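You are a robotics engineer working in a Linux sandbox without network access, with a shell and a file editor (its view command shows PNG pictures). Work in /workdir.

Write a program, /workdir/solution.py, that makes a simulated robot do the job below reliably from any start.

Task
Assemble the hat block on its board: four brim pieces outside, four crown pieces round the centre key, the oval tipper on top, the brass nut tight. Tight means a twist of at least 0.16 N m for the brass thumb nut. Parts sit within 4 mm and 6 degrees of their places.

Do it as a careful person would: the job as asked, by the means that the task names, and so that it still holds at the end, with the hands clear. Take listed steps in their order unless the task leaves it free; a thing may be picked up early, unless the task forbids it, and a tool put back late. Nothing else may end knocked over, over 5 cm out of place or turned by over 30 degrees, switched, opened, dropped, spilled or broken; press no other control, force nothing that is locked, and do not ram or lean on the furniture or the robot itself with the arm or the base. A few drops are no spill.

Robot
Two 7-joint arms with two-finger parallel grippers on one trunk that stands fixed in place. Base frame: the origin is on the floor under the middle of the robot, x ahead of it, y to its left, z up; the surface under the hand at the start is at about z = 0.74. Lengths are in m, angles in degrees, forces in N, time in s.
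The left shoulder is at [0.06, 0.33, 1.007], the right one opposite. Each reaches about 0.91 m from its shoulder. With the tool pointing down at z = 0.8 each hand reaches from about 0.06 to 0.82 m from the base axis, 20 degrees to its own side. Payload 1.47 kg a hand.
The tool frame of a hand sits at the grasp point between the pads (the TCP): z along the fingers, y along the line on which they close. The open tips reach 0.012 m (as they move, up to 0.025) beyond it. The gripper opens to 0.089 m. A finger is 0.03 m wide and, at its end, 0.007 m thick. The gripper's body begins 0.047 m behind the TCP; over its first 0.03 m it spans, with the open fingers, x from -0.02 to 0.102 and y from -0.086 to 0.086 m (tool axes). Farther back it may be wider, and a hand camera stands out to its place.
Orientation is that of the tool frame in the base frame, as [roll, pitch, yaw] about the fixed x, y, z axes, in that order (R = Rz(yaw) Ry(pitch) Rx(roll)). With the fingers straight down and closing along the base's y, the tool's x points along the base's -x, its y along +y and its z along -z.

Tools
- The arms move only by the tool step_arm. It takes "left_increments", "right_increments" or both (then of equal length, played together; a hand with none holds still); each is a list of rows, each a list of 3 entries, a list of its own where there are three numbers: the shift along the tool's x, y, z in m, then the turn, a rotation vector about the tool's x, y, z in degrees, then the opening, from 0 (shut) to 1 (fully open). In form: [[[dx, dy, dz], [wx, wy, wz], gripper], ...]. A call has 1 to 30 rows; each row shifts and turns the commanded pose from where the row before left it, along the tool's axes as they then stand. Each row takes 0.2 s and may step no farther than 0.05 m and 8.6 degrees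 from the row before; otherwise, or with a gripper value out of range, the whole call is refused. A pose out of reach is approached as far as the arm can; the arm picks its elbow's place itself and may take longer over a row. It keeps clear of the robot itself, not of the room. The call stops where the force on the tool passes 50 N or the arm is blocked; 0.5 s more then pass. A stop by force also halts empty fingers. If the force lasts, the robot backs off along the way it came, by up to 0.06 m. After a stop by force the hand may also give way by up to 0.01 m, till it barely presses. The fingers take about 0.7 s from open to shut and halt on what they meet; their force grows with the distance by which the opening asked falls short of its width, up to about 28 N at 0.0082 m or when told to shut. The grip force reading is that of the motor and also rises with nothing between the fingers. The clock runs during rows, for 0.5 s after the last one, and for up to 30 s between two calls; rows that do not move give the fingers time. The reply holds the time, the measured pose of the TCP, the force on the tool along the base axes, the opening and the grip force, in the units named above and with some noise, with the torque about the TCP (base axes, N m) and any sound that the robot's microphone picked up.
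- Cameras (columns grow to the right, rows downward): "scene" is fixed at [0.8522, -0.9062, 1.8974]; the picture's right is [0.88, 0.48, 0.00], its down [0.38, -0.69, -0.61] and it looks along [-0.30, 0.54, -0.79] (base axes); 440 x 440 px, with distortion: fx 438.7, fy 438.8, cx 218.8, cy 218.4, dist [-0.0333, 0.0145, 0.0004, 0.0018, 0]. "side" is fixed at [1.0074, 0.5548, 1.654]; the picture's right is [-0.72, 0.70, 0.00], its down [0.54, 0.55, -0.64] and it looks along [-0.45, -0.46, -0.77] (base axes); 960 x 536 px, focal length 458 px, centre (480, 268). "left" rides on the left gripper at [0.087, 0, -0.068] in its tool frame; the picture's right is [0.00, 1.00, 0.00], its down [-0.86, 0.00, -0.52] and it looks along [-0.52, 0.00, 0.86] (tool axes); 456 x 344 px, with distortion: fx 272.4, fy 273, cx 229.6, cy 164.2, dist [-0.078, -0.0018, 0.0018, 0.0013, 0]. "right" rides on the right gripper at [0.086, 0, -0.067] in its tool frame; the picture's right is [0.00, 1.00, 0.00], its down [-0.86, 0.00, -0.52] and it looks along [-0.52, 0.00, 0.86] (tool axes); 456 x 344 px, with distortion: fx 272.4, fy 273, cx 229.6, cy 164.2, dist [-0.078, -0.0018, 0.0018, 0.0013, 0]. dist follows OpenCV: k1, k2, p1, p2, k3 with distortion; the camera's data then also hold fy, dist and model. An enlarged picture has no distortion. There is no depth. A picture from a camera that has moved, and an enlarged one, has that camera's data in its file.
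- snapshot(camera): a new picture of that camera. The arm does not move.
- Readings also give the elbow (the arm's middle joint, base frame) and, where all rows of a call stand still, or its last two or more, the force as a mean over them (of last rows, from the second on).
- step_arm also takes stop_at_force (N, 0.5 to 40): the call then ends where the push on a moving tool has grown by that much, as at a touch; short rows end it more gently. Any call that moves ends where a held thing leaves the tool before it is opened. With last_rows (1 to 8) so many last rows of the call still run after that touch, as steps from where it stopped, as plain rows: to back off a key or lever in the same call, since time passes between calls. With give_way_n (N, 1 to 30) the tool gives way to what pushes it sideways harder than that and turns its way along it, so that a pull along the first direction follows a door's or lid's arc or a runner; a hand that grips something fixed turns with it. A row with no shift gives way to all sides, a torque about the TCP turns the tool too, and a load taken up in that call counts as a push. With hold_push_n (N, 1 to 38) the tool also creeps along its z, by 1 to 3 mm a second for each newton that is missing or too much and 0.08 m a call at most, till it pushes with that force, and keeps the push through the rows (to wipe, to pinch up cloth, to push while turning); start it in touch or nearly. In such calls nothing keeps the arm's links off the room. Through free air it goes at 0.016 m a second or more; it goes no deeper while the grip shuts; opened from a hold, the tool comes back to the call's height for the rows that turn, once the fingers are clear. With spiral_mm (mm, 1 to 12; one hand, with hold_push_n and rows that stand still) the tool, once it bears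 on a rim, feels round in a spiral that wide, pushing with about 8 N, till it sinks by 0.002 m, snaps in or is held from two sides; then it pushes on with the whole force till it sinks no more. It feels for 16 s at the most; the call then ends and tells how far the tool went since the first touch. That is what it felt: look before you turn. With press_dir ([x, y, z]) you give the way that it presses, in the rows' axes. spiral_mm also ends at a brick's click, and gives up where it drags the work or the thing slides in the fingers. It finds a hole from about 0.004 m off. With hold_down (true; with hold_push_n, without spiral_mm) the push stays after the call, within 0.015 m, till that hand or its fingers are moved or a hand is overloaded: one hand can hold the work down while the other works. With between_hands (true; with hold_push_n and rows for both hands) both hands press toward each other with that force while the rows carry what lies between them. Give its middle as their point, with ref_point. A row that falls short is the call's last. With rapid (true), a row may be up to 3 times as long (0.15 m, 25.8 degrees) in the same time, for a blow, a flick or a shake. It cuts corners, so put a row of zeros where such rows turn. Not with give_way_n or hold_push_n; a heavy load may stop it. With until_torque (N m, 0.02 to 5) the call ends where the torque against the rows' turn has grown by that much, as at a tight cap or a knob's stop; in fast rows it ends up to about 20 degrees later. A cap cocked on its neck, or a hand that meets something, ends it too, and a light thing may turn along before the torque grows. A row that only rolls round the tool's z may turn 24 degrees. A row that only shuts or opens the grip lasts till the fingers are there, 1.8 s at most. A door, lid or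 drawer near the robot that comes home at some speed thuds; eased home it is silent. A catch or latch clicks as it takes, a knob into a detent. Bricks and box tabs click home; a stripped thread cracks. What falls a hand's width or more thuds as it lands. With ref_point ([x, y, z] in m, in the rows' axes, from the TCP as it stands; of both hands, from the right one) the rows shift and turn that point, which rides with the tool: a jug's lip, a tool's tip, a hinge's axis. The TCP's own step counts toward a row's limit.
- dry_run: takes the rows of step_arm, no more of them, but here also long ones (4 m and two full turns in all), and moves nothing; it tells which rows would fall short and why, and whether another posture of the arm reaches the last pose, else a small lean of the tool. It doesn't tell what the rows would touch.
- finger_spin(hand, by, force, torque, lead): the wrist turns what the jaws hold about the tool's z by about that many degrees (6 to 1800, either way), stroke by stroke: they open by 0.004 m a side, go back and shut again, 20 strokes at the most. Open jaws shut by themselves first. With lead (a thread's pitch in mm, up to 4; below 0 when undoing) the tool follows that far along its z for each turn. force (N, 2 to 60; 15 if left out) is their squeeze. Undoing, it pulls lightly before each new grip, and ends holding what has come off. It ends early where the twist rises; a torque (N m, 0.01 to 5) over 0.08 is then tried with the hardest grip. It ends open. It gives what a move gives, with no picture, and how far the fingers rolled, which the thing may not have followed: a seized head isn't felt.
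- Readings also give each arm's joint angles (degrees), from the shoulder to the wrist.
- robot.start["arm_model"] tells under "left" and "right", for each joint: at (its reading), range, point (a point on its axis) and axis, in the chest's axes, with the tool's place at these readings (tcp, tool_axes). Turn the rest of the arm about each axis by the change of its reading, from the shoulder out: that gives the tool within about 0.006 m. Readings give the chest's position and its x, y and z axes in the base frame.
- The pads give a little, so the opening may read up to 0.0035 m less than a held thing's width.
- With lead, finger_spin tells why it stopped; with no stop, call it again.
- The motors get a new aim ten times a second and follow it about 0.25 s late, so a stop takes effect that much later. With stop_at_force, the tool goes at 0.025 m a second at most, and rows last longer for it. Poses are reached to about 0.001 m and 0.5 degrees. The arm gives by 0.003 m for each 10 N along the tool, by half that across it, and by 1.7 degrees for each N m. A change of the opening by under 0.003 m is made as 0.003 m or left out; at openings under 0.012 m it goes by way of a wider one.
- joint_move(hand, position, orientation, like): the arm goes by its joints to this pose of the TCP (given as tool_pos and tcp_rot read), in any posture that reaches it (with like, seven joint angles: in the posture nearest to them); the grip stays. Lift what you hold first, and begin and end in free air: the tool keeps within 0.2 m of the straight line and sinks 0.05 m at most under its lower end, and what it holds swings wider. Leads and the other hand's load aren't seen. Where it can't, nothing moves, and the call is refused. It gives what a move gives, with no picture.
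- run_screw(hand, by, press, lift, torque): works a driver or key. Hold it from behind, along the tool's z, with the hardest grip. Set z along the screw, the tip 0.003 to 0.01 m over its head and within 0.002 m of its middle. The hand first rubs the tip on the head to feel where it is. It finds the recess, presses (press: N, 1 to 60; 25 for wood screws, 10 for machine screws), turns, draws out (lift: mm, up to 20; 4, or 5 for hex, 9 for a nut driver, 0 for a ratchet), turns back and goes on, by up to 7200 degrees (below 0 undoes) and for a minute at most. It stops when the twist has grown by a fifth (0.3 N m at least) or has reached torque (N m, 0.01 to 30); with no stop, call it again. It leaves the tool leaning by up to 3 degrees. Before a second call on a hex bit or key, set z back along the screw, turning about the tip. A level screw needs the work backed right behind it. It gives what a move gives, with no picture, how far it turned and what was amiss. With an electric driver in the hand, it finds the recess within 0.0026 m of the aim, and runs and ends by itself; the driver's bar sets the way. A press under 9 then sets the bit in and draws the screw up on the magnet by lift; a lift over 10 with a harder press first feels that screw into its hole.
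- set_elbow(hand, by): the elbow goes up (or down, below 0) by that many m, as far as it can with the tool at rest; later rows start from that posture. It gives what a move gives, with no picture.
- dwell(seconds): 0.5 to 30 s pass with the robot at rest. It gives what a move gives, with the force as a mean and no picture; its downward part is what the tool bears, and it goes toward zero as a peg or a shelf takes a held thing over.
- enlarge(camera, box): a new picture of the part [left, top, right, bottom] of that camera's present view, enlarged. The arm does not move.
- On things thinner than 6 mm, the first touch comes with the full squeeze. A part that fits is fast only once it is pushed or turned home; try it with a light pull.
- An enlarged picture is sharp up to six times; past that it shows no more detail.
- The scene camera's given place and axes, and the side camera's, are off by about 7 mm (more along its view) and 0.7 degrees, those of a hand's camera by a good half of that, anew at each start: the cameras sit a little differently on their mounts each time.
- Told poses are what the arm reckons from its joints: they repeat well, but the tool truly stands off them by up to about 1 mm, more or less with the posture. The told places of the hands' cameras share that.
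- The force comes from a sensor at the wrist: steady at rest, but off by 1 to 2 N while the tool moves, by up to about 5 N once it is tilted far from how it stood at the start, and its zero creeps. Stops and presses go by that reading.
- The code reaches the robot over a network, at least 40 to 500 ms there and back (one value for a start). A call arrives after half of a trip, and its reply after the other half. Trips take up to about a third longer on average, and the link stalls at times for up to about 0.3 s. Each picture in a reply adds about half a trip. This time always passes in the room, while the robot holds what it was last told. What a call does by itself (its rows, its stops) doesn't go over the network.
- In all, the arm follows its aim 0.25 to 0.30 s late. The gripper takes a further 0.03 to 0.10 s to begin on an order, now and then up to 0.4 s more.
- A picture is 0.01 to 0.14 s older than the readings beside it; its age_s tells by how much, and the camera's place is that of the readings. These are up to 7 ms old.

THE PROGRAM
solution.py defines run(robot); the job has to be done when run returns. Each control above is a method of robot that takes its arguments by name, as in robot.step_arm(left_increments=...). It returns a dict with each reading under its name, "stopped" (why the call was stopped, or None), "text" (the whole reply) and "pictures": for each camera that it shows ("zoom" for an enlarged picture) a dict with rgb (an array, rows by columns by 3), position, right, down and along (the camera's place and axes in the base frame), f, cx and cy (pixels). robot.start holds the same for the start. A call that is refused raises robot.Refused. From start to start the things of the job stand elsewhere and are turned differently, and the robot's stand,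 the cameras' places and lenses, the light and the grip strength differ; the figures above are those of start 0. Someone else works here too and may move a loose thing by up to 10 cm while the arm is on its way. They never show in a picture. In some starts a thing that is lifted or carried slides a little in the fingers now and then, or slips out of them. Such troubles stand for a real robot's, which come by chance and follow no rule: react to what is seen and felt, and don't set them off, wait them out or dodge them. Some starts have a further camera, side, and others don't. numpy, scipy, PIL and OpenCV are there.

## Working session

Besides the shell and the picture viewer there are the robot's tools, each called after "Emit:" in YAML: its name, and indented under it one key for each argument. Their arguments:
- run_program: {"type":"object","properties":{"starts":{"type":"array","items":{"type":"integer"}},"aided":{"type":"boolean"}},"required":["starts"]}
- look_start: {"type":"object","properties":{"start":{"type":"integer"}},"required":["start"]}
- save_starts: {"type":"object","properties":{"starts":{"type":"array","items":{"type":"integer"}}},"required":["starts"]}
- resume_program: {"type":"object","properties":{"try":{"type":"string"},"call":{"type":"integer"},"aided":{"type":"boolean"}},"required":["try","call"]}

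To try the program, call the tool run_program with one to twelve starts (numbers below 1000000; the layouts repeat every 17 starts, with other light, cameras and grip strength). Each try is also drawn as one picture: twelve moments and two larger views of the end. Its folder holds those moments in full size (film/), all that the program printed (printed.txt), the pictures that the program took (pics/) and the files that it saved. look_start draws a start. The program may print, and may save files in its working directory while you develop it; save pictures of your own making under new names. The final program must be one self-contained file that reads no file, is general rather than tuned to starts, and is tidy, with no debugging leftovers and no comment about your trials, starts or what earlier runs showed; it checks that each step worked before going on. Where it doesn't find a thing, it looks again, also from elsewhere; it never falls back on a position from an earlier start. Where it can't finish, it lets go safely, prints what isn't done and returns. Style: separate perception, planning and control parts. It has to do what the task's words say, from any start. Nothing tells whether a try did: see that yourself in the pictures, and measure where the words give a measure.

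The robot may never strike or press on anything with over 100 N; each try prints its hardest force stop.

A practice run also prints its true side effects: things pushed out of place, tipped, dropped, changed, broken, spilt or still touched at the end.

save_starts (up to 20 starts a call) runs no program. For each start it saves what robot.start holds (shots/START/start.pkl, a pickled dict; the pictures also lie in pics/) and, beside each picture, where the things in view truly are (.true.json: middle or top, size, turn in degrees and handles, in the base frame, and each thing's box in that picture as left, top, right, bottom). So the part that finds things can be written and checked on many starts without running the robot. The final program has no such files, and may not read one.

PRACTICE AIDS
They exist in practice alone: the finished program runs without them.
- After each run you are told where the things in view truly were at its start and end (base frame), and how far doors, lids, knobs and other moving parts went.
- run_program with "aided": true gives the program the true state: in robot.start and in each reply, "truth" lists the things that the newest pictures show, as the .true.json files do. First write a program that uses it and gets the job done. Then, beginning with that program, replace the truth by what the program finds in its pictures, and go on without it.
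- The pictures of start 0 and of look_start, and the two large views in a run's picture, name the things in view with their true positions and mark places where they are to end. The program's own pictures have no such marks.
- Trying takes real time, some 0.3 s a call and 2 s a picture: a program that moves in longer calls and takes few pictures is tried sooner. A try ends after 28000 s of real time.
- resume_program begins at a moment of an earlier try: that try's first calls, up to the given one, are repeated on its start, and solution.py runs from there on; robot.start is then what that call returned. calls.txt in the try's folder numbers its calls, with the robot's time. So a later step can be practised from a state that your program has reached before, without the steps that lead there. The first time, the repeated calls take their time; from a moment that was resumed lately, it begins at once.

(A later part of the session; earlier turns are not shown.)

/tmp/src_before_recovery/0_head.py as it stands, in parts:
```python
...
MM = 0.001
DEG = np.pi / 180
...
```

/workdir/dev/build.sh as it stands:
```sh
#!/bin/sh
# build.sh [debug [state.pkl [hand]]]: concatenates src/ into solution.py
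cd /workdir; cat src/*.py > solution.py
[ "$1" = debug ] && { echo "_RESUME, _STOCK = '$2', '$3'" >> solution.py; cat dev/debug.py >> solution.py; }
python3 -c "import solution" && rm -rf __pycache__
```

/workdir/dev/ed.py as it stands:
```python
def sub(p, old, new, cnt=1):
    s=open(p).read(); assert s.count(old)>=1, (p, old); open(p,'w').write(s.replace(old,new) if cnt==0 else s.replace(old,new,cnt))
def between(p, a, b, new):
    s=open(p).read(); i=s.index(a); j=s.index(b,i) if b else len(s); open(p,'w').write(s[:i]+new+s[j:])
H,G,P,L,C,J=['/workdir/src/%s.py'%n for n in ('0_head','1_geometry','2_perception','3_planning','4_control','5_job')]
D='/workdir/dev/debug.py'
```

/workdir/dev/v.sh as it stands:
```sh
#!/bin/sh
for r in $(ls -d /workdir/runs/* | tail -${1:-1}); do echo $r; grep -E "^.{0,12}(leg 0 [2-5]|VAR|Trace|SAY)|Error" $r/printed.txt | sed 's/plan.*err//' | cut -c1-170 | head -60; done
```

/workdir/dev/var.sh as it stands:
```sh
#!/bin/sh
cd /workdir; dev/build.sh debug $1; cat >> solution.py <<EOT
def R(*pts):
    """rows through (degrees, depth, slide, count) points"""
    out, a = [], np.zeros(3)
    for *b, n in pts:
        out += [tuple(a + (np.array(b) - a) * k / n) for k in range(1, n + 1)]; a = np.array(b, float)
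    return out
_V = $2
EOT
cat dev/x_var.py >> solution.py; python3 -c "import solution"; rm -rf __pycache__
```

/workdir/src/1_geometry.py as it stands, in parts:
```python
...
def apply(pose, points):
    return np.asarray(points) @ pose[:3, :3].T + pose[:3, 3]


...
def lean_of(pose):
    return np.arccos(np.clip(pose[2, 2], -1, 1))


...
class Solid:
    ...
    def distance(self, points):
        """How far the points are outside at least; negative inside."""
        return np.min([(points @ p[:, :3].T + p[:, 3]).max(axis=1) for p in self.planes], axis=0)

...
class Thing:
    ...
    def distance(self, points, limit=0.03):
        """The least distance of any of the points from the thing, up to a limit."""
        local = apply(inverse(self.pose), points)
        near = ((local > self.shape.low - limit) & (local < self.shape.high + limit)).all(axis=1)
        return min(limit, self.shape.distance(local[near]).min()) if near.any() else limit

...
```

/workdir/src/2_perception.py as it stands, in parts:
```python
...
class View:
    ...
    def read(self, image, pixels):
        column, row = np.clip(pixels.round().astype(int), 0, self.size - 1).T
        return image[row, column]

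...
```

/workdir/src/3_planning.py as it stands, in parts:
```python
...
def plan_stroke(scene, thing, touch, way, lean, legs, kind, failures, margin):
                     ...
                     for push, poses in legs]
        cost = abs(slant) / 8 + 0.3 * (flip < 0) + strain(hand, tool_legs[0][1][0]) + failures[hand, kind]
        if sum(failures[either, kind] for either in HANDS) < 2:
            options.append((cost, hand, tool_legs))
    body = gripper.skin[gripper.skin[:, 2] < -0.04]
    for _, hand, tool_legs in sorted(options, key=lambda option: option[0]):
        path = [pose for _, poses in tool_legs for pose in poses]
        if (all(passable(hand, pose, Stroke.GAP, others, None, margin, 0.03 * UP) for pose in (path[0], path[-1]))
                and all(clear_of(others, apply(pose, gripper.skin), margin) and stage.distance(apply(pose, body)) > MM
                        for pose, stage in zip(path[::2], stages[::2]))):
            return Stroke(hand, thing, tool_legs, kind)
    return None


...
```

Emit:
run_program:
  starts: [0,6,14,11]
  aided: true

```text
start 0: the program ran to its end; ended at 510 s after 252 calls; force stops 0; side effects: none; picture: runs/037_start0/film.png
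truly, at the start (base frame, m): block board middle [0.48, 0.046, 0.817], turned -90.0 degrees; long brim piece middle [0.367, 0.357, 0.751], turned -91.0 degrees; long brim piece middle [0.491, 0.375, 0.751], turned 95.0 degrees; short brim piece middle [0.781, 0.25, 0.751], turned -97.0 degrees; short brim piece middle [0.753, 0.477, 0.751], turned -47.0 degrees; short crown piece middle [0.412, -0.235, 0.79], turned -83.0 degrees; short crown piece middle [0.35, -0.347, 0.79], turned 151.0 degrees; long crown piece middle [0.556, -0.203, 0.79], turned -13.0 degrees; long crown piece middle [0.631, -0.454, 0.79], turned 15.0 degrees; centre key block middle [0.332, -0.469, 0.798], turned -177.0 degrees; oval tipper middle [0.335, -0.199, 0.75], turned 90.0 degrees; brass thumb nut middle [0.43, -0.391, 0.75], turned -8.0 degrees; blocked hat middle [0.81, 0.05, 0.792], turned -90.0 degrees
truly, at the end (base frame, m): block board middle [0.48, 0.046, 0.817], turned -90.0 degrees; long brim piece middle [0.367, 0.357, 0.751], turned -91.0 degrees; long brim piece middle [0.491, 0.375, 0.751], turned 95.0 degrees; short brim piece middle [0.781, 0.25, 0.751], turned -97.0 degrees; short brim piece middle [0.753, 0.477, 0.751], turned -47.0 degrees; short crown piece middle [0.412, -0.235, 0.79], turned -83.0 degrees; short crown piece middle [0.35, -0.347, 0.79], turned 151.0 degrees; long crown piece middle [0.543, -0.279, 0.767], turned -4.0 degrees; long crown piece middle [0.631, -0.454, 0.79], turned 15.0 degrees; centre key block middle [0.332, -0.469, 0.798], turned -177.0 degrees; oval tipper middle [0.335, -0.199, 0.75], turned 90.0 degrees; brass thumb nut middle [0.43, -0.391, 0.75], turned -8.0 degrees

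start 6: the program ran to its end; ended at 396 s after 206 calls; force stops 0; side effects: none; picture: runs/037_start6/film.png
truly, at the start (base frame, m): block board middle [0.5, -0.02, 0.817], turned -90.0 degrees; long brim piece middle [0.372, 0.318, 0.751], turned 94.0 degrees; long brim piece middle [0.527, 0.302, 0.751], turned -94.0 degrees; short brim piece middle [0.684, 0.236, 0.751], turned 33.0 degrees; short brim piece middle [0.869, 0.302, 0.751], turned 143.0 degrees; short crown piece middle [0.39, -0.553, 0.79], turned -137.0 degrees; short crown piece middle [0.474, -0.26, 0.79], turned -47.0 degrees; long crown piece middle [0.666, -0.293, 0.79], turned 147.0 degrees; long crown piece middle [0.665, -0.501, 0.79], turned 27.0 degrees; centre key block middle [0.515, -0.479, 0.798], turned -97.0 degrees; oval tipper middle [0.355, -0.287, 0.75], turned -100.0 degrees; brass thumb nut middle [0.386, -0.43, 0.75], turned 27.0 degrees
truly, at the end (base frame, m): block board middle [0.5, -0.02, 0.817], turned -90.0 degrees; long brim piece middle [0.372, 0.318, 0.751], turned 94.0 degrees; long brim piece middle [0.527, 0.302, 0.751], turned -94.0 degrees; short brim piece middle [0.684, 0.236, 0.751], turned 33.0 degrees; short brim piece middle [0.869, 0.302, 0.751], turned 143.0 degrees; short crown piece middle [0.39, -0.553, 0.79], turned -137.0 degrees; short crown piece middle [0.474, -0.26, 0.79], turned -47.0 degrees; long crown piece middle [0.703, -0.233, 0.767], turned 148.0 degrees; long crown piece middle [0.665, -0.501, 0.79], turned 27.0 degrees; centre key block middle [0.515, -0.479, 0.798], turned -97.0 degrees; oval tipper middle [0.355, -0.287, 0.75], turned -100.0 degrees; brass thumb nut middle [0.386, -0.43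, 0.75], turned 27.0 degrees; blocked hat middle [0.86, 0.0, 0.792], turned -90.0 degrees

start 14: the program ran to its end; ended at 316 s after 183 calls; force stops 0; side effects: none; picture: runs/037_start14/film.png
truly, at the start (base frame, m): block board middle [0.466, 0.082, 0.817], turned -89.0 degrees; long brim piece middle [0.352, 0.431, 0.751], turned -95.0 degrees; long brim piece middle [0.5, 0.392, 0.751], turned 92.0 degrees; short brim piece middle [0.759, 0.392, 0.751], turned 85.0 degrees; short brim piece middle [0.648, 0.488, 0.751], turned -88.0 degrees; short crown piece middle [0.413, -0.164, 0.79], turned -54.0 degrees; short crown piece middle [0.325, -0.327, 0.79], turned -84.0 degrees; long crown piece middle [0.604, -0.156, 0.79], turned 24.0 degrees; long crown piece middle [0.647, -0.388, 0.79], turned -57.0 degrees; centre key block middle [0.375, -0.442, 0.798], turned 87.0 degrees; oval tipper middle [0.31, -0.181, 0.75], turned -104.0 degrees; brass thumb nut middle [0.469, -0.309, 0.75], turned 122.0 degrees
truly, at the end (base frame, m): block board middle [0.466, 0.082, 0.817], turned -89.0 degrees; long brim piece middle [0.352, 0.431, 0.751], turned -95.0 degrees; long brim piece middle [0.5, 0.392, 0.751], turned 92.0 degrees; short brim piece middle [0.759, 0.392, 0.751], turned 85.0 degrees; short brim piece middle [0.648, 0.488, 0.751], turned -88.0 degrees; short crown piece middle [0.413, -0.164, 0.79], turned -54.0 degrees; short crown piece middle [0.325, -0.327, 0.79], turned -84.0 degrees; long crown piece middle [0.604, -0.156, 0.79], turned 24.0 degrees; long crown piece middle [0.594, -0.423, 0.767], turned -56.0 degrees; centre key block middle [0.375, -0.442, 0.798], turned 87.0 degrees; oval tipper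 middle [0.31, -0.181, 0.75], turned -104.0 degrees; brass thumb nut middle [0.469, -0.309, 0.75], turned 122.0 degrees; blocked hat middle [0.81, 0.1, 0.792], turned -90.0 degrees

start 11: the program ran to its end; ended at 324 s after 183 calls; force stops 0; side effects: none; picture: runs/037_start11/film.png
truly, at the start (base frame, m): block board middle [0.486, 0.167, 0.817], turned -90.0 degrees; long brim piece middle [0.392, 0.544, 0.751], turned -96.0 degrees; long brim piece middle [0.525, 0.503, 0.751], turned -91.0 degrees; short brim piece middle [0.7, 0.425, 0.751], turned 98.0 degrees; short brim piece middle [0.699, 0.577, 0.751], turned 74.0 degrees; short crown piece middle [0.488, -0.046, 0.79], turned -84.0 degrees; short crown piece middle [0.454, -0.137, 0.79], turned -76.0 degrees; long crown piece middle [0.642, -0.066, 0.79], turned 14.0 degrees; long crown piece middle [0.56, -0.25, 0.79], turned 72.0 degrees; centre key block middle [0.431, -0.303, 0.798], turned 8.0 degrees; oval tipper middle [0.348, -0.101, 0.75], turned -92.0 degrees; brass thumb nut middle [0.364, -0.22, 0.75], turned -119.0 degrees
truly, at the end (base frame, m): block board middle [0.486, 0.167, 0.817], turned -90.0 degrees; long brim piece middle [0.392, 0.544, 0.751], turned -96.0 degrees; long brim piece middle [0.525, 0.503, 0.751], turned -91.0 degrees; short brim piece middle [0.7, 0.425, 0.751], turned 98.0 degrees; short brim piece middle [0.699, 0.577, 0.751], turned 74.0 degrees; short crown piece middle [0.488, -0.046, 0.79], turned -84.0 degrees; short crown piece middle [0.454, -0.137, 0.79], turned -76.0 degrees; long crown piece middle [0.642, -0.066, 0.79], turned 14.0 degrees; long crown piece middle [0.616, -0.268, 0.767], turned 73.0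 degrees; centre key block middle [0.431, -0.303, 0.798], turned 8.0 degrees; oval tipper middle [0.348, -0.101, 0.75], turned -92.0 degrees; brass thumb nut middle [0.364, -0.22, 0.75], turned -119.0 degrees
```

```bash
cd /workdir; dev/v.sh 4
```

```text
/workdir/runs/037_start0
[44 81] VAR room 0.011381889252836772 [ 0.5563722  -0.20186884  0.79      ]
[67 146] VAR state
[78 174] leg 0 3.4s  (-0.7 0.2 -0.3|-0.0 0.0 0.0) [-0.1  0.8 -1. ] []
[96 202] VAR (14, 12) OK [ 0.553 -0.208  0.79 ] right slant 12
[130 275] leg 0 3.4s  (-0.5 -0.7 0.0|0.1 0.1 0.2) [-0.2  0.1 -0.4] []
[132 277] leg 0 2.0s  (-1.1 0.1 0.7|0.1 0.1 0.2) [-0.3  0.1 -0.4] []
[148 304] VAR (8, 12) OK [ 0.551 -0.21   0.79 ] right slant 12
[182 378] leg 0 3.3s  (-0.7 0.0 -0.2|0.2 -0.0 -0.0) [-0.4  0.5 -0.6] [([0.549, -0.224, 0.795], -3.0, 13)]
[200 406] VAR (14, 12) OK [ 0.549 -0.21   0.79 ] right slant 12
[234 479] leg 0 3.3s  (-0.7 -0.7 -0.4|-0.2 0.2 -0.3) [ 0.   0.1 -0.3] [([0.543, -0.279, 0.767], -4.0, 90)]
[252 509] VAR (19, 12) fail [ 0.543 -0.277  0.766] right slant 12
/workdir/runs/037_start11
[44 69] VAR room 0.03 [ 0.55904732 -0.25065227  0.79      ]
[67 131] VAR state
[78 158] leg 0 3.0s  (-0.0 0.2 0.0|-0.3 -0.1 -0.0) [ 0.6 -0.2  0.2] [([0.619, -0.27, 0.767], 73.0, 90)]
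[96 179] VAR (14, 12) fail [ 0.619 -0.27   0.766] right slant 12
[107 204] leg 0 3.1s  (-0.2 -0.3 -0.5|0.0 0.1 0.1) [-0.1  0.   0.1] [([0.618, -0.269, 0.767], 73.0, 90)]
[125 228] VAR (8, 12) fail [ 0.618 -0.27   0.766] right slant 12
[136 255] leg 0 3.1s  (-0.4 -0.5 -0.3|0.0 0.0 -0.0) [ 0.4 -0.1  0. ] [([0.617, -0.269, 0.767], 73.0, 90)]
[154 276] VAR (14, 12) fail [ 0.617 -0.269  0.766] right slant 12
[165 303] leg 0 3.0s  (0.2 0.2 -0.4|-0.1 0.1 -0.1) [ 0.3 -0.2 -0.4] [([0.616, -0.268, 0.767], 73.0, 90)]
[183 324] VAR (19, 12) fail [ 0.616 -0.269  0.766] right slant 12
/workdir/runs/037_start14
[44 69] VAR room -0.010423430136488748 [ 0.64752235 -0.38845783  0.79      ]
[67 125] VAR state
[78 151] leg 0 3.0s  (-0.9 -0.1 0.1|-0.1 -0.1 0.1) [0.1 0.1 0.1] [([0.591, -0.425, 0.767], -56.0, 90)]
[96 172] VAR (14, 12) fail [ 0.591 -0.426  0.765] right slant 12
[107 199] leg 0 3.0s  (-0.2 0.4 0.0|0.1 -0.1 0.2) [0.1 0.4 0.7] [([0.592, -0.424, 0.767], -56.0, 90)]
[125 220] VAR (8, 12) fail [ 0.592 -0.425  0.765] right slant 12
[136 246] leg 0 3.1s  (-1.3 -0.2 -0.3|-0.0 0.0 0.2) [0.  0.2 0.4] [([0.593, -0.424, 0.767], -56.0, 90)]
[154 268] VAR (14, 12) fail [ 0.593 -0.425  0.765] right slant 12
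[165 294] leg 0 3.1s  (-0.2 0.2 0.2|0.2 -0.1 -0.1) [-0.1  0.3  0.4] [([0.594, -0.423, 0.767], -56.0, 90)]
[183 316] VAR (19, 12) fail [ 0.594 -0.424  0.765] right slant 12
/workdir/runs/037_start6
[44 76] VAR room -0.026257060946084182 [ 0.66503132 -0.29146792  0.79      ]
[67 133] VAR state
[78 164] leg 0 3.3s  (-0.3 -0.4 -0.3|0.1 -0.1 -0.1) [-0.6 -0.9  0. ] [([0.68, -0.27, 0.797], 148.0, 26)]
[96 188] VAR (14, 12) fail [ 0.701 -0.233  0.767] right slant 12
[107 219] leg 0 3.2s  (-1.2 -0.1 -0.2|-0.0 0.4 -0.0) [-0.5 -1.7 -2.4] []
[125 243] VAR (8, 12) OK [ 0.668 -0.285  0.79 ] right slant 12
[159 317] leg 0 3.2s  (-0.4 -0.1 -0.1|0.2 0.1 0.1) [ 0.  -0.6 -0.2] [([0.681, -0.267, 0.797], 147.0, 25)]
[177 340] VAR (14, 12) fail [ 0.704 -0.23   0.767] right slant 12
[188 371] leg 0 3.3s  (-0.2 0.8 -0.7|0.1 0.1 0.0) [ 0.3  0.1 -0.2] [([0.703, -0.233, 0.767], 148.0, 90)]
[206 395] VAR (19, 12) fail [ 0.702 -0.232  0.767] right slant 12
```

```bash
cd /workdir; for s in 11 14 6 0; do grep -E "leg touch|loose" runs/037_start$s/printed.txt | cut -c1-220 | head -4; done; P1="(0,R((0,14,0,2),(10,14,0,2),(22,12,0,2),(38,5,2,2),(60,2,7,2),(82,1,12,2)))"; dev/var.sh /workdir/runs/037_start11/state0067.pkl "[(12,5,$P1),(12,0,$P1),(8,5,$P1),(16,5,$P1)]"
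```

```text
[71 142]   loose 0.84 [ 619.7 -270.5  765.6] 73.1
[76 155] leg touch (0.7 0.1 -0.2|0.0 0.1 0.0) [ 0.5 -0.3  0.4]
[100 188]   loose 0.88 [ 618.9 -271.   765.6] 73.0
[105 201] leg touch (1.0 0.8 0.2|-0.1 -0.3 -0.0) [ 0.2 -0.3  0.5]
[71 135]   loose 0.95 [ 590.6 -425.4  765.7] -56.0
[76 148] leg touch (0.2 -0.6 0.0|-0.1 0.2 0.1) [0.2 0.5 0.7]
[100 182]   loose 0.91 [ 591.3 -424.9  765.2] -56.0
[105 196] leg touch (-0.1 -0.4 0.1|0.0 0.1 0.2) [0.1 0.7 0.9]
[71 147]   loose 0.92 [ 700.6 -233.6  766.7] 148.3
[76 161] leg touch (0.3 0.1 1.0|-0.0 0.0 0.2) [-0.4  0.   0.4]
[100 202]   loose 0.93 [ 700.8 -232.4  766.7] 149.1
[105 215] leg touch (0.5 0.3 0.9|0.4 -0.0 0.0) [0.2 0.  0. ]
[71 156]   loose 0.86 [ 541.9 -267.5  766.1] -12.2
[76 171] leg touch (0.5 0.1 0.7|-0.0 0.0 0.0) [-0.6  0.7 -0.3]
[123 257]   loose 0.88 [ 544.2 -270.1  766. ] -7.5
[128 272] leg touch (-0.0 0.0 0.8|-0.0 -0.1 -0.0) [-0.7  0.2 -0.4]
```

Emit:
resume_program:
  try: "037_start11"
  call: 67
  aided: true

```text
start 11: the program ran to its end; ended at 444 s after 183 calls; force stops 0; side effects: none; picture: runs/038_start11/film.png
truly, at the start (base frame, m): block board middle [0.486, 0.167, 0.817], turned -90.0 degrees; long brim piece middle [0.392, 0.544, 0.751], turned -96.0 degrees; long brim piece middle [0.525, 0.503, 0.751], turned -91.0 degrees; short brim piece middle [0.7, 0.425, 0.751], turned 98.0 degrees; short brim piece middle [0.699, 0.577, 0.751], turned 74.0 degrees; short crown piece middle [0.488, -0.046, 0.79], turned -84.0 degrees; short crown piece middle [0.454, -0.137, 0.79], turned -76.0 degrees; long crown piece middle [0.642, -0.066, 0.79], turned 14.0 degrees; long crown piece middle [0.56, -0.25, 0.79], turned 72.0 degrees; centre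 key block middle [0.431, -0.303, 0.798], turned 8.0 degrees; oval tipper middle [0.348, -0.101, 0.75], turned -92.0 degrees; brass thumb nut middle [0.364, -0.22, 0.75], turned -119.0 degrees
truly, at the end (base frame, m): block board middle [0.486, 0.167, 0.817], turned -90.0 degrees; long brim piece middle [0.392, 0.544, 0.751], turned -96.0 degrees; long brim piece middle [0.525, 0.503, 0.751], turned -91.0 degrees; short brim piece middle [0.7, 0.425, 0.751], turned 98.0 degrees; short brim piece middle [0.699, 0.577, 0.751], turned 74.0 degrees; short crown piece middle [0.488, -0.046, 0.79], turned -84.0 degrees; short crown piece middle [0.454, -0.137, 0.79], turned -76.0 degrees; long crown piece middle [0.642, -0.066, 0.79], turned 14.0 degrees; long crown piece middle [0.63, -0.268, 0.767], turned 78.0 degrees; centre key block middle [0.431, -0.303, 0.798], turned 8.0 degrees; oval tipper middle [0.348, -0.101, 0.75], turned -92.0 degrees; brass thumb nut middle [0.364, -0.22, 0.75], turned -119.0 degrees
```

```bash
cd /workdir; dev/v.sh
```

```text
/workdir/runs/038_start11
[78 153] leg 0 3.0s  (-0.9 0.0 -0.2|0.1 0.1 0.2) [-0.6  0.4 -0.3] []
[96 174] VAR (12, 5) OK [ 0.559 -0.252  0.79 ] right slant 5
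[129 243] leg 0 3.1s  (-0.5 -0.3 0.1|0.1 0.2 0.2) [-1.2  0.6  1.6] []
[147 263] VAR (12, 0) OK [ 0.559 -0.251  0.79 ] right slant 0
[181 333] leg 0 3.1s  (-0.1 0.2 -0.3|-0.2 0.2 -0.2) [ 0.1  0.1 -0.2] []
[199 354] VAR (8, 5) OK [ 0.563 -0.253  0.79 ] right slant 5
[232 423] leg 0 3.2s  (-1.0 -0.5 0.1|-0.1 0.1 0.3) [-0.5  0.3  0. ] [([0.585, -0.258, 0.797], 77.0, 23)]
[250 443] VAR (16, 5) fail [ 0.63  -0.269  0.766] right slant 5
```

```bash
cd /workdir; python3 - <<'EOF'
exec(open('/workdir/dev/ed.py').read())
sub(L,"""and stage.distance(apply(pose, body)) > MM
""","""and
                        (lean_of(stage.pose) < 20 * DEG * bool(lean) or stage.distance(apply(pose, body)) > MM)
""")
EOF
P1="(0,R((0,14,0,2),(10,14,0,2),(22,12,0,2),(38,5,1,2),(60,2,4,2),(76,1,6,1),(90,1,8,1)))"; dev/var.sh "" "[(12,5,$P1),(16,5,$P1),(8,5,$P1),(12,5,$P1)]"
```

```text
(no output)
```

Emit:
run_program:
  starts: [6,14,11,7]
  aided: true

```text
start 6: the program ran to its end; ended at 532 s after 273 calls; force stops 0; side effects: none; picture: runs/039_start6/film.png
truly, at the start (base frame, m): block board middle [0.5, -0.02, 0.817], turned -90.0 degrees; long brim piece middle [0.372, 0.318, 0.751], turned 94.0 degrees; long brim piece middle [0.527, 0.302, 0.751], turned -94.0 degrees; short brim piece middle [0.684, 0.236, 0.751], turned 33.0 degrees; short brim piece middle [0.869, 0.302, 0.751], turned 143.0 degrees; short crown piece middle [0.39, -0.553, 0.79], turned -137.0 degrees; short crown piece middle [0.474, -0.26, 0.79], turned -47.0 degrees; long crown piece middle [0.666, -0.293, 0.79], turned 147.0 degrees; long crown piece middle [0.665, -0.501, 0.79], turned 27.0 degrees; centre key block middle [0.515, -0.479, 0.798], turned -97.0 degrees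; oval tipper middle [0.355, -0.287, 0.75], turned -100.0 degrees; brass thumb nut middle [0.386, -0.43, 0.75], turned 27.0 degrees
truly, at the end (base frame, m): block board middle [0.5, -0.02, 0.817], turned -90.0 degrees; long brim piece middle [0.372, 0.318, 0.751], turned 94.0 degrees; long brim piece middle [0.527, 0.302, 0.751], turned -94.0 degrees; short brim piece middle [0.684, 0.236, 0.751], turned 33.0 degrees; short brim piece middle [0.869, 0.302, 0.751], turned 143.0 degrees; short crown piece middle [0.39, -0.553, 0.79], turned -137.0 degrees; short crown piece middle [0.474, -0.26, 0.79], turned -47.0 degrees; long crown piece middle [0.699, -0.231, 0.767], turned 151.0 degrees; long crown piece middle [0.665, -0.501, 0.79], turned 27.0 degrees; centre key block middle [0.515, -0.479, 0.798], turned -97.0 degrees; oval tipper middle [0.355, -0.287, 0.75], turned -100.0 degrees; brass thumb nut middle [0.386, -0.43, 0.75], turned 27.0 degrees; blocked hat middle [0.86, 0.0, 0.792], turned -90.0 degrees

start 14: the program ran to its end; ended at 435 s after 251 calls; force stops 0; side effects: none; picture: runs/039_start14/film.png
truly, at the start (base frame, m): block board middle [0.466, 0.082, 0.817], turned -89.0 degrees; long brim piece middle [0.352, 0.431, 0.751], turned -95.0 degrees; long brim piece middle [0.5, 0.392, 0.751], turned 92.0 degrees; short brim piece middle [0.759, 0.392, 0.751], turned 85.0 degrees; short brim piece middle [0.648, 0.488, 0.751], turned -88.0 degrees; short crown piece middle [0.413, -0.164, 0.79], turned -54.0 degrees; short crown piece middle [0.325, -0.327, 0.79], turned -84.0 degrees; long crown piece middle [0.604, -0.156, 0.79], turned 24.0 degrees; long crown piece middle [0.647, -0.388, 0.79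], turned -57.0 degrees; centre key block middle [0.375, -0.442, 0.798], turned 87.0 degrees; oval tipper middle [0.31, -0.181, 0.75], turned -104.0 degrees; brass thumb nut middle [0.469, -0.309, 0.75], turned 122.0 degrees
truly, at the end (base frame, m): block board middle [0.466, 0.082, 0.817], turned -89.0 degrees; long brim piece middle [0.352, 0.431, 0.751], turned -95.0 degrees; long brim piece middle [0.5, 0.392, 0.751], turned 92.0 degrees; short brim piece middle [0.759, 0.392, 0.751], turned 85.0 degrees; short brim piece middle [0.648, 0.488, 0.751], turned -88.0 degrees; short crown piece middle [0.413, -0.164, 0.79], turned -54.0 degrees; short crown piece middle [0.325, -0.327, 0.79], turned -84.0 degrees; long crown piece middle [0.604, -0.156, 0.79], turned 24.0 degrees; long crown piece middle [0.608, -0.42, 0.767], turned -49.0 degrees; centre key block middle [0.375, -0.442, 0.798], turned 87.0 degrees; oval tipper middle [0.31, -0.181, 0.75], turned -104.0 degrees; brass thumb nut middle [0.469, -0.309, 0.75], turned 122.0 degrees

start 11: the program ran to its end; ended at 448 s after 251 calls; force stops 0; side effects: none; picture: runs/039_start11/film.png
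truly, at the start (base frame, m): block board middle [0.486, 0.167, 0.817], turned -90.0 degrees; long brim piece middle [0.392, 0.544, 0.751], turned -96.0 degrees; long brim piece middle [0.525, 0.503, 0.751], turned -91.0 degrees; short brim piece middle [0.7, 0.425, 0.751], turned 98.0 degrees; short brim piece middle [0.699, 0.577, 0.751], turned 74.0 degrees; short crown piece middle [0.488, -0.046, 0.79], turned -84.0 degrees; short crown piece middle [0.454, -0.137, 0.79], turned -76.0 degrees; long crown piece middle [0.642, -0.066, 0.79], turned 14.0 degrees; long crown piece middle [0.56, -0.25, 0.79], turned 72.0 degrees; centre key block middle [0.431, -0.303, 0.798], turned 8.0 degrees; oval tipper middle [0.348, -0.101, 0.75], turned -92.0 degrees; brass thumb nut middle [0.364, -0.22, 0.75], turned -119.0 degrees
truly, at the end (base frame, m): block board middle [0.486, 0.167, 0.817], turned -90.0 degrees; long brim piece middle [0.392, 0.544, 0.751], turned -96.0 degrees; long brim piece middle [0.525, 0.503, 0.751], turned -91.0 degrees; short brim piece middle [0.7, 0.425, 0.751], turned 98.0 degrees; short brim piece middle [0.699, 0.577, 0.751], turned 74.0 degrees; short crown piece middle [0.488, -0.046, 0.79], turned -84.0 degrees; short crown piece middle [0.454, -0.137, 0.79], turned -76.0 degrees; long crown piece middle [0.642, -0.066, 0.79], turned 14.0 degrees; long crown piece middle [0.611, -0.267, 0.767], turned 74.0 degrees; centre key block middle [0.431, -0.303, 0.798], turned 8.0 degrees; oval tipper middle [0.348, -0.101, 0.75], turned -92.0 degrees; brass thumb nut middle [0.364, -0.22, 0.75], turned -119.0 degrees

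start 7: the program ran to its end; ended at 134 s after 67 calls; force stops 0; side effects: none; picture: runs/039_start7/film.png
truly, at the start (base frame, m): block board middle [0.436, 0.053, 0.817], turned -93.0 degrees; long brim piece middle [0.347, 0.428, 0.751], turned -93.0 degrees; long brim piece middle [0.494, 0.446, 0.751], turned -97.0 degrees; short brim piece middle [0.701, 0.269, 0.751], turned -100.0 degrees; short brim piece middle [0.674, 0.504, 0.751], turned 31.0 degrees; short crown piece middle [0.448, -0.194, 0.79], turned -67.0 degrees; short crown piece middle [0.425, -0.299, 0.79], turned 105.0 degrees; long crown piece middle [0.617, -0.185, 0.79], turned -15.0 degrees; long crown piece middle [0.687, -0.368, 0.79], turned 49.0 degrees; centre key block middle [0.484, -0.429, 0.798], turned -7.0 degrees; oval tipper middle [0.345, -0.262, 0.75], turned -92.0 degrees; brass thumb nut middle [0.386, -0.391, 0.75], turned 81.0 degrees; blocked hat middle [0.81, 0.05, 0.792], turned -90.0 degrees
truly, at the end (base frame, m): block board middle [0.436, 0.053, 0.817], turned -93.0 degrees; long brim piece middle [0.347, 0.428, 0.751], turned -93.0 degrees; long brim piece middle [0.494, 0.446, 0.751], turned -97.0 degrees; short brim piece middle [0.701, 0.269, 0.751], turned -100.0 degrees; short brim piece middle [0.674, 0.504, 0.751], turned 31.0 degrees; short crown piece middle [0.448, -0.194, 0.79], turned -67.0 degrees; short crown piece middle [0.425, -0.299, 0.79], turned 105.0 degrees; long crown piece middle [0.58, -0.277, 0.79], turned -6.0 degrees; long crown piece middle [0.687, -0.368, 0.79], turned 49.0 degrees; centre key block middle [0.484, -0.429, 0.798], turned -7.0 degrees; oval tipper middle [0.345, -0.262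, 0.75], turned -92.0 degrees; brass thumb nut middle [0.386, -0.391, 0.75], turned 81.0 degrees; blocked hat middle [0.81, 0.05, 0.792], turned -90.0 degrees
```

```bash
cd /workdir; dev/v.sh 4;  P1="(0,R((0,14,0,2),(10,14,0,2),(22,12,0,2),(38,5,1,2),(60,2,4,2),(76,1,6,1),(90,1,8,1)))"; dev/var.sh /workdir/runs/028_start5/state0117.pkl "[(12,5,$P1),(16,5,$P1),(8,5,$P1),(12,5,$P1)]"
```

```text
/workdir/runs/039_start11
[44 69] VAR room 0.03 [ 0.55902781 -0.25075867  0.79      ]
[67 140] VAR state
[78 166] leg 0 3.1s  (-0.0 -0.1 -0.5|-0.2 -0.3 0.0) [-0.7  0.2 -0.3] []
[96 187] VAR (12, 5) OK [ 0.555 -0.247  0.79 ] right slant 5
[129 252] leg 0 3.0s  (-0.9 -0.3 -0.3|-0.1 0.1 -0.3) [ 0.1 -0.3 -0.3] [([0.618, -0.272, 0.767], 72.0, 90)]
[147 272] VAR (16, 5) fail [ 0.618 -0.272  0.765] right slant 5
[158 299] leg 0 3.1s  (-0.6 0.0 -0.2|-0.2 0.2 -0.1) [ 0.4  0.  -0.2] []
[176 320] VAR (8, 5) OK [ 0.552 -0.251  0.79 ] right slant 5
[210 387] leg 0 3.0s  (-0.0 0.0 0.3|0.1 -0.0 -0.0) [ 0.1 -0.1 -0.1] []
[228 408] VAR (12, 5) OK [ 0.553 -0.251  0.79 ] right slant 5
/workdir/runs/039_start14
[44 69] VAR room -0.010341991934653377 [ 0.64743911 -0.38847191  0.79      ]
[67 136] VAR state
[78 160] leg 0 3.1s  (-0.2 -0.3 0.2|-0.2 -0.1 0.1) [0.2 0.1 0.3] []
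[96 182] VAR (12, 5) OK [ 0.652 -0.385  0.79 ] right slant 5
[129 243] leg 0 3.1s  (0.2 1.0 -0.1|-0.0 0.2 0.1) [-0.2  0.   0. ] [([0.603, -0.418, 0.767], -53.0, 90)]
[147 265] VAR (16, 5) fail [ 0.604 -0.419  0.765] right slant 5
[158 290] leg 0 3.1s  (0.5 -0.9 -0.8|0.1 0.1 -0.3) [-0.1  0.3  0.2] []
[176 312] VAR (8, 5) OK [ 0.658 -0.378  0.79 ] right slant 5
[210 374] leg 0 3.1s  (0.7 -0.3 0.7|0.2 -0.2 -0.3) [-0.2  0.6  0.1] []
[228 396] VAR (12, 5) OK [ 0.659 -0.377  0.79 ] right slant 5
/workdir/runs/039_start6
[44 76] VAR room -0.02618277523950499 [ 0.66494947 -0.29135171  0.79      ]
[67 143] VAR state
[77 172] leg 0 3.3s  (-0.5 0.6 0.3|-0.1 0.2 0.3) [-0.5 -0.9  0.3] []
[95 196] VAR (12, 5) OK [ 0.665 -0.29   0.79 ] right slant 5
[128 268] leg 0 3.3s  (-0.5 -0.1 -0.4|-0.2 0.1 0.1) [-0.2 -0.1 -0.8] []
[146 291] VAR (16, 5) OK [ 0.665 -0.29   0.79 ] right slant 5
[180 364] leg 0 3.3s  (-0.5 -0.1 -0.3|0.1 0.1 0.2) [ 0.   0.4 -0.5] []
[198 389] VAR (8, 5) OK [ 0.665 -0.288  0.79 ] right slant 5
[232 463] leg 0 3.2s  (-0.2 -0.2 0.0|0.0 0.2 -0.0) [-0.1  0.1 -0.4] []
[250 488] VAR (12, 5) OK [ 0.665 -0.289  0.79 ] right slant 5
/workdir/runs/039_start7
[44 66] VAR room -0.024247639653384605 [ 0.61635651 -0.18500558  0.79      ]
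[67 134] VAR state
Traceback (most recent call last):
IndexError: list index out of range
```

Emit:
resume_program:
  try: "028_start5"
  call: 117
  aided: true

```text
start 5: the program ran to its end; ended at 453 s after 155 calls; force stops 0; side effects: none; picture: runs/040_start5/film.png
truly, at the start (base frame, m): block board middle [0.476, 0.145, 0.817], turned -3.0 degrees; long brim piece middle [0.358, 0.454, 0.751], turned -88.0 degrees; long brim piece middle [0.492, 0.469, 0.751], turned -102.0 degrees; short brim piece middle [0.695, 0.345, 0.751], turned 90.0 degrees; short brim piece middle [0.804, 0.545, 0.751], turned 5.0 degrees; short crown piece middle [0.44, -0.073, 0.79], turned -109.0 degrees; short crown piece middle [0.466, -0.169, 0.79], turned -29.0 degrees; long crown piece middle [0.619, -0.177, 0.79], turned -28.0 degrees; long crown piece middle [0.614, -0.333, 0.79], turned 151.0 degrees; centre key block middle [0.388, -0.342, 0.798], turned 158.0 degrees; oval tipper middle [0.316, -0.101, 0.75], turned -95.0 degrees; brass thumb nut middle [0.403, -0.263, 0.75], turned -170.0 degrees; blocked hat middle [0.81, 0.15, 0.792], turned -90.0 degrees
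truly, at the end (base frame, m): block board middle [0.476, 0.145, 0.817], turned -3.0 degrees; long brim piece middle [0.358, 0.454, 0.751], turned -88.0 degrees; long brim piece middle [0.492, 0.469, 0.751], turned -102.0 degrees; short brim piece middle [0.695, 0.345, 0.751], turned 90.0 degrees; short brim piece middle [0.804, 0.545, 0.751], turned 5.0 degrees; short crown piece middle [0.436, -0.074, 0.79], turned -115.0 degrees; short crown piece middle [0.463, -0.172, 0.79], turned -26.0 degrees; long crown piece middle [0.62, -0.18, 0.79], turned -26.0 degrees; long crown piece middle [0.614, -0.333, 0.79], turned 151.0 degrees; centre key block middle [0.592, -0.071, 0.798], turned 67.0 degrees; oval tipper middle [0.316, -0.101, 0.75], turned -95.0 degrees; brass thumb nut middle [0.403, -0.263, 0.75], turned -170.0 degrees; blocked hat middle [0.81, 0.15, 0.792], turned -90.0 degrees
```

```bash
cd /workdir; dev/v.sh 1
```

```text
/workdir/runs/040_start5
[127 238] leg 0 3.0s  (-0.2 -1.1 -0.2|-0.0 0.2 -0.2) [ 0.2 -0.1 -0.1] []
[146 258] VAR (12, 5) OK [ 0.646 -0.089  0.798] right slant 5
[179 319] leg 0 3.0s  (0.0 -0.4 0.6|0.0 -0.2 0.1) [-0.1 -0.1  0.3] []
[198 339] VAR (16, 5) OK [ 0.638 -0.086  0.799] right slant 5
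[231 399] leg 0 3.1s  (0.0 -0.9 0.7|-0.0 0.2 -0.1) [1.  0.2 1.5] []
[249 418] VAR (8, 5) OK [ 0.63  -0.085  0.798] right slant 5
Traceback (most recent call last):
IndexError: list index out of range
```

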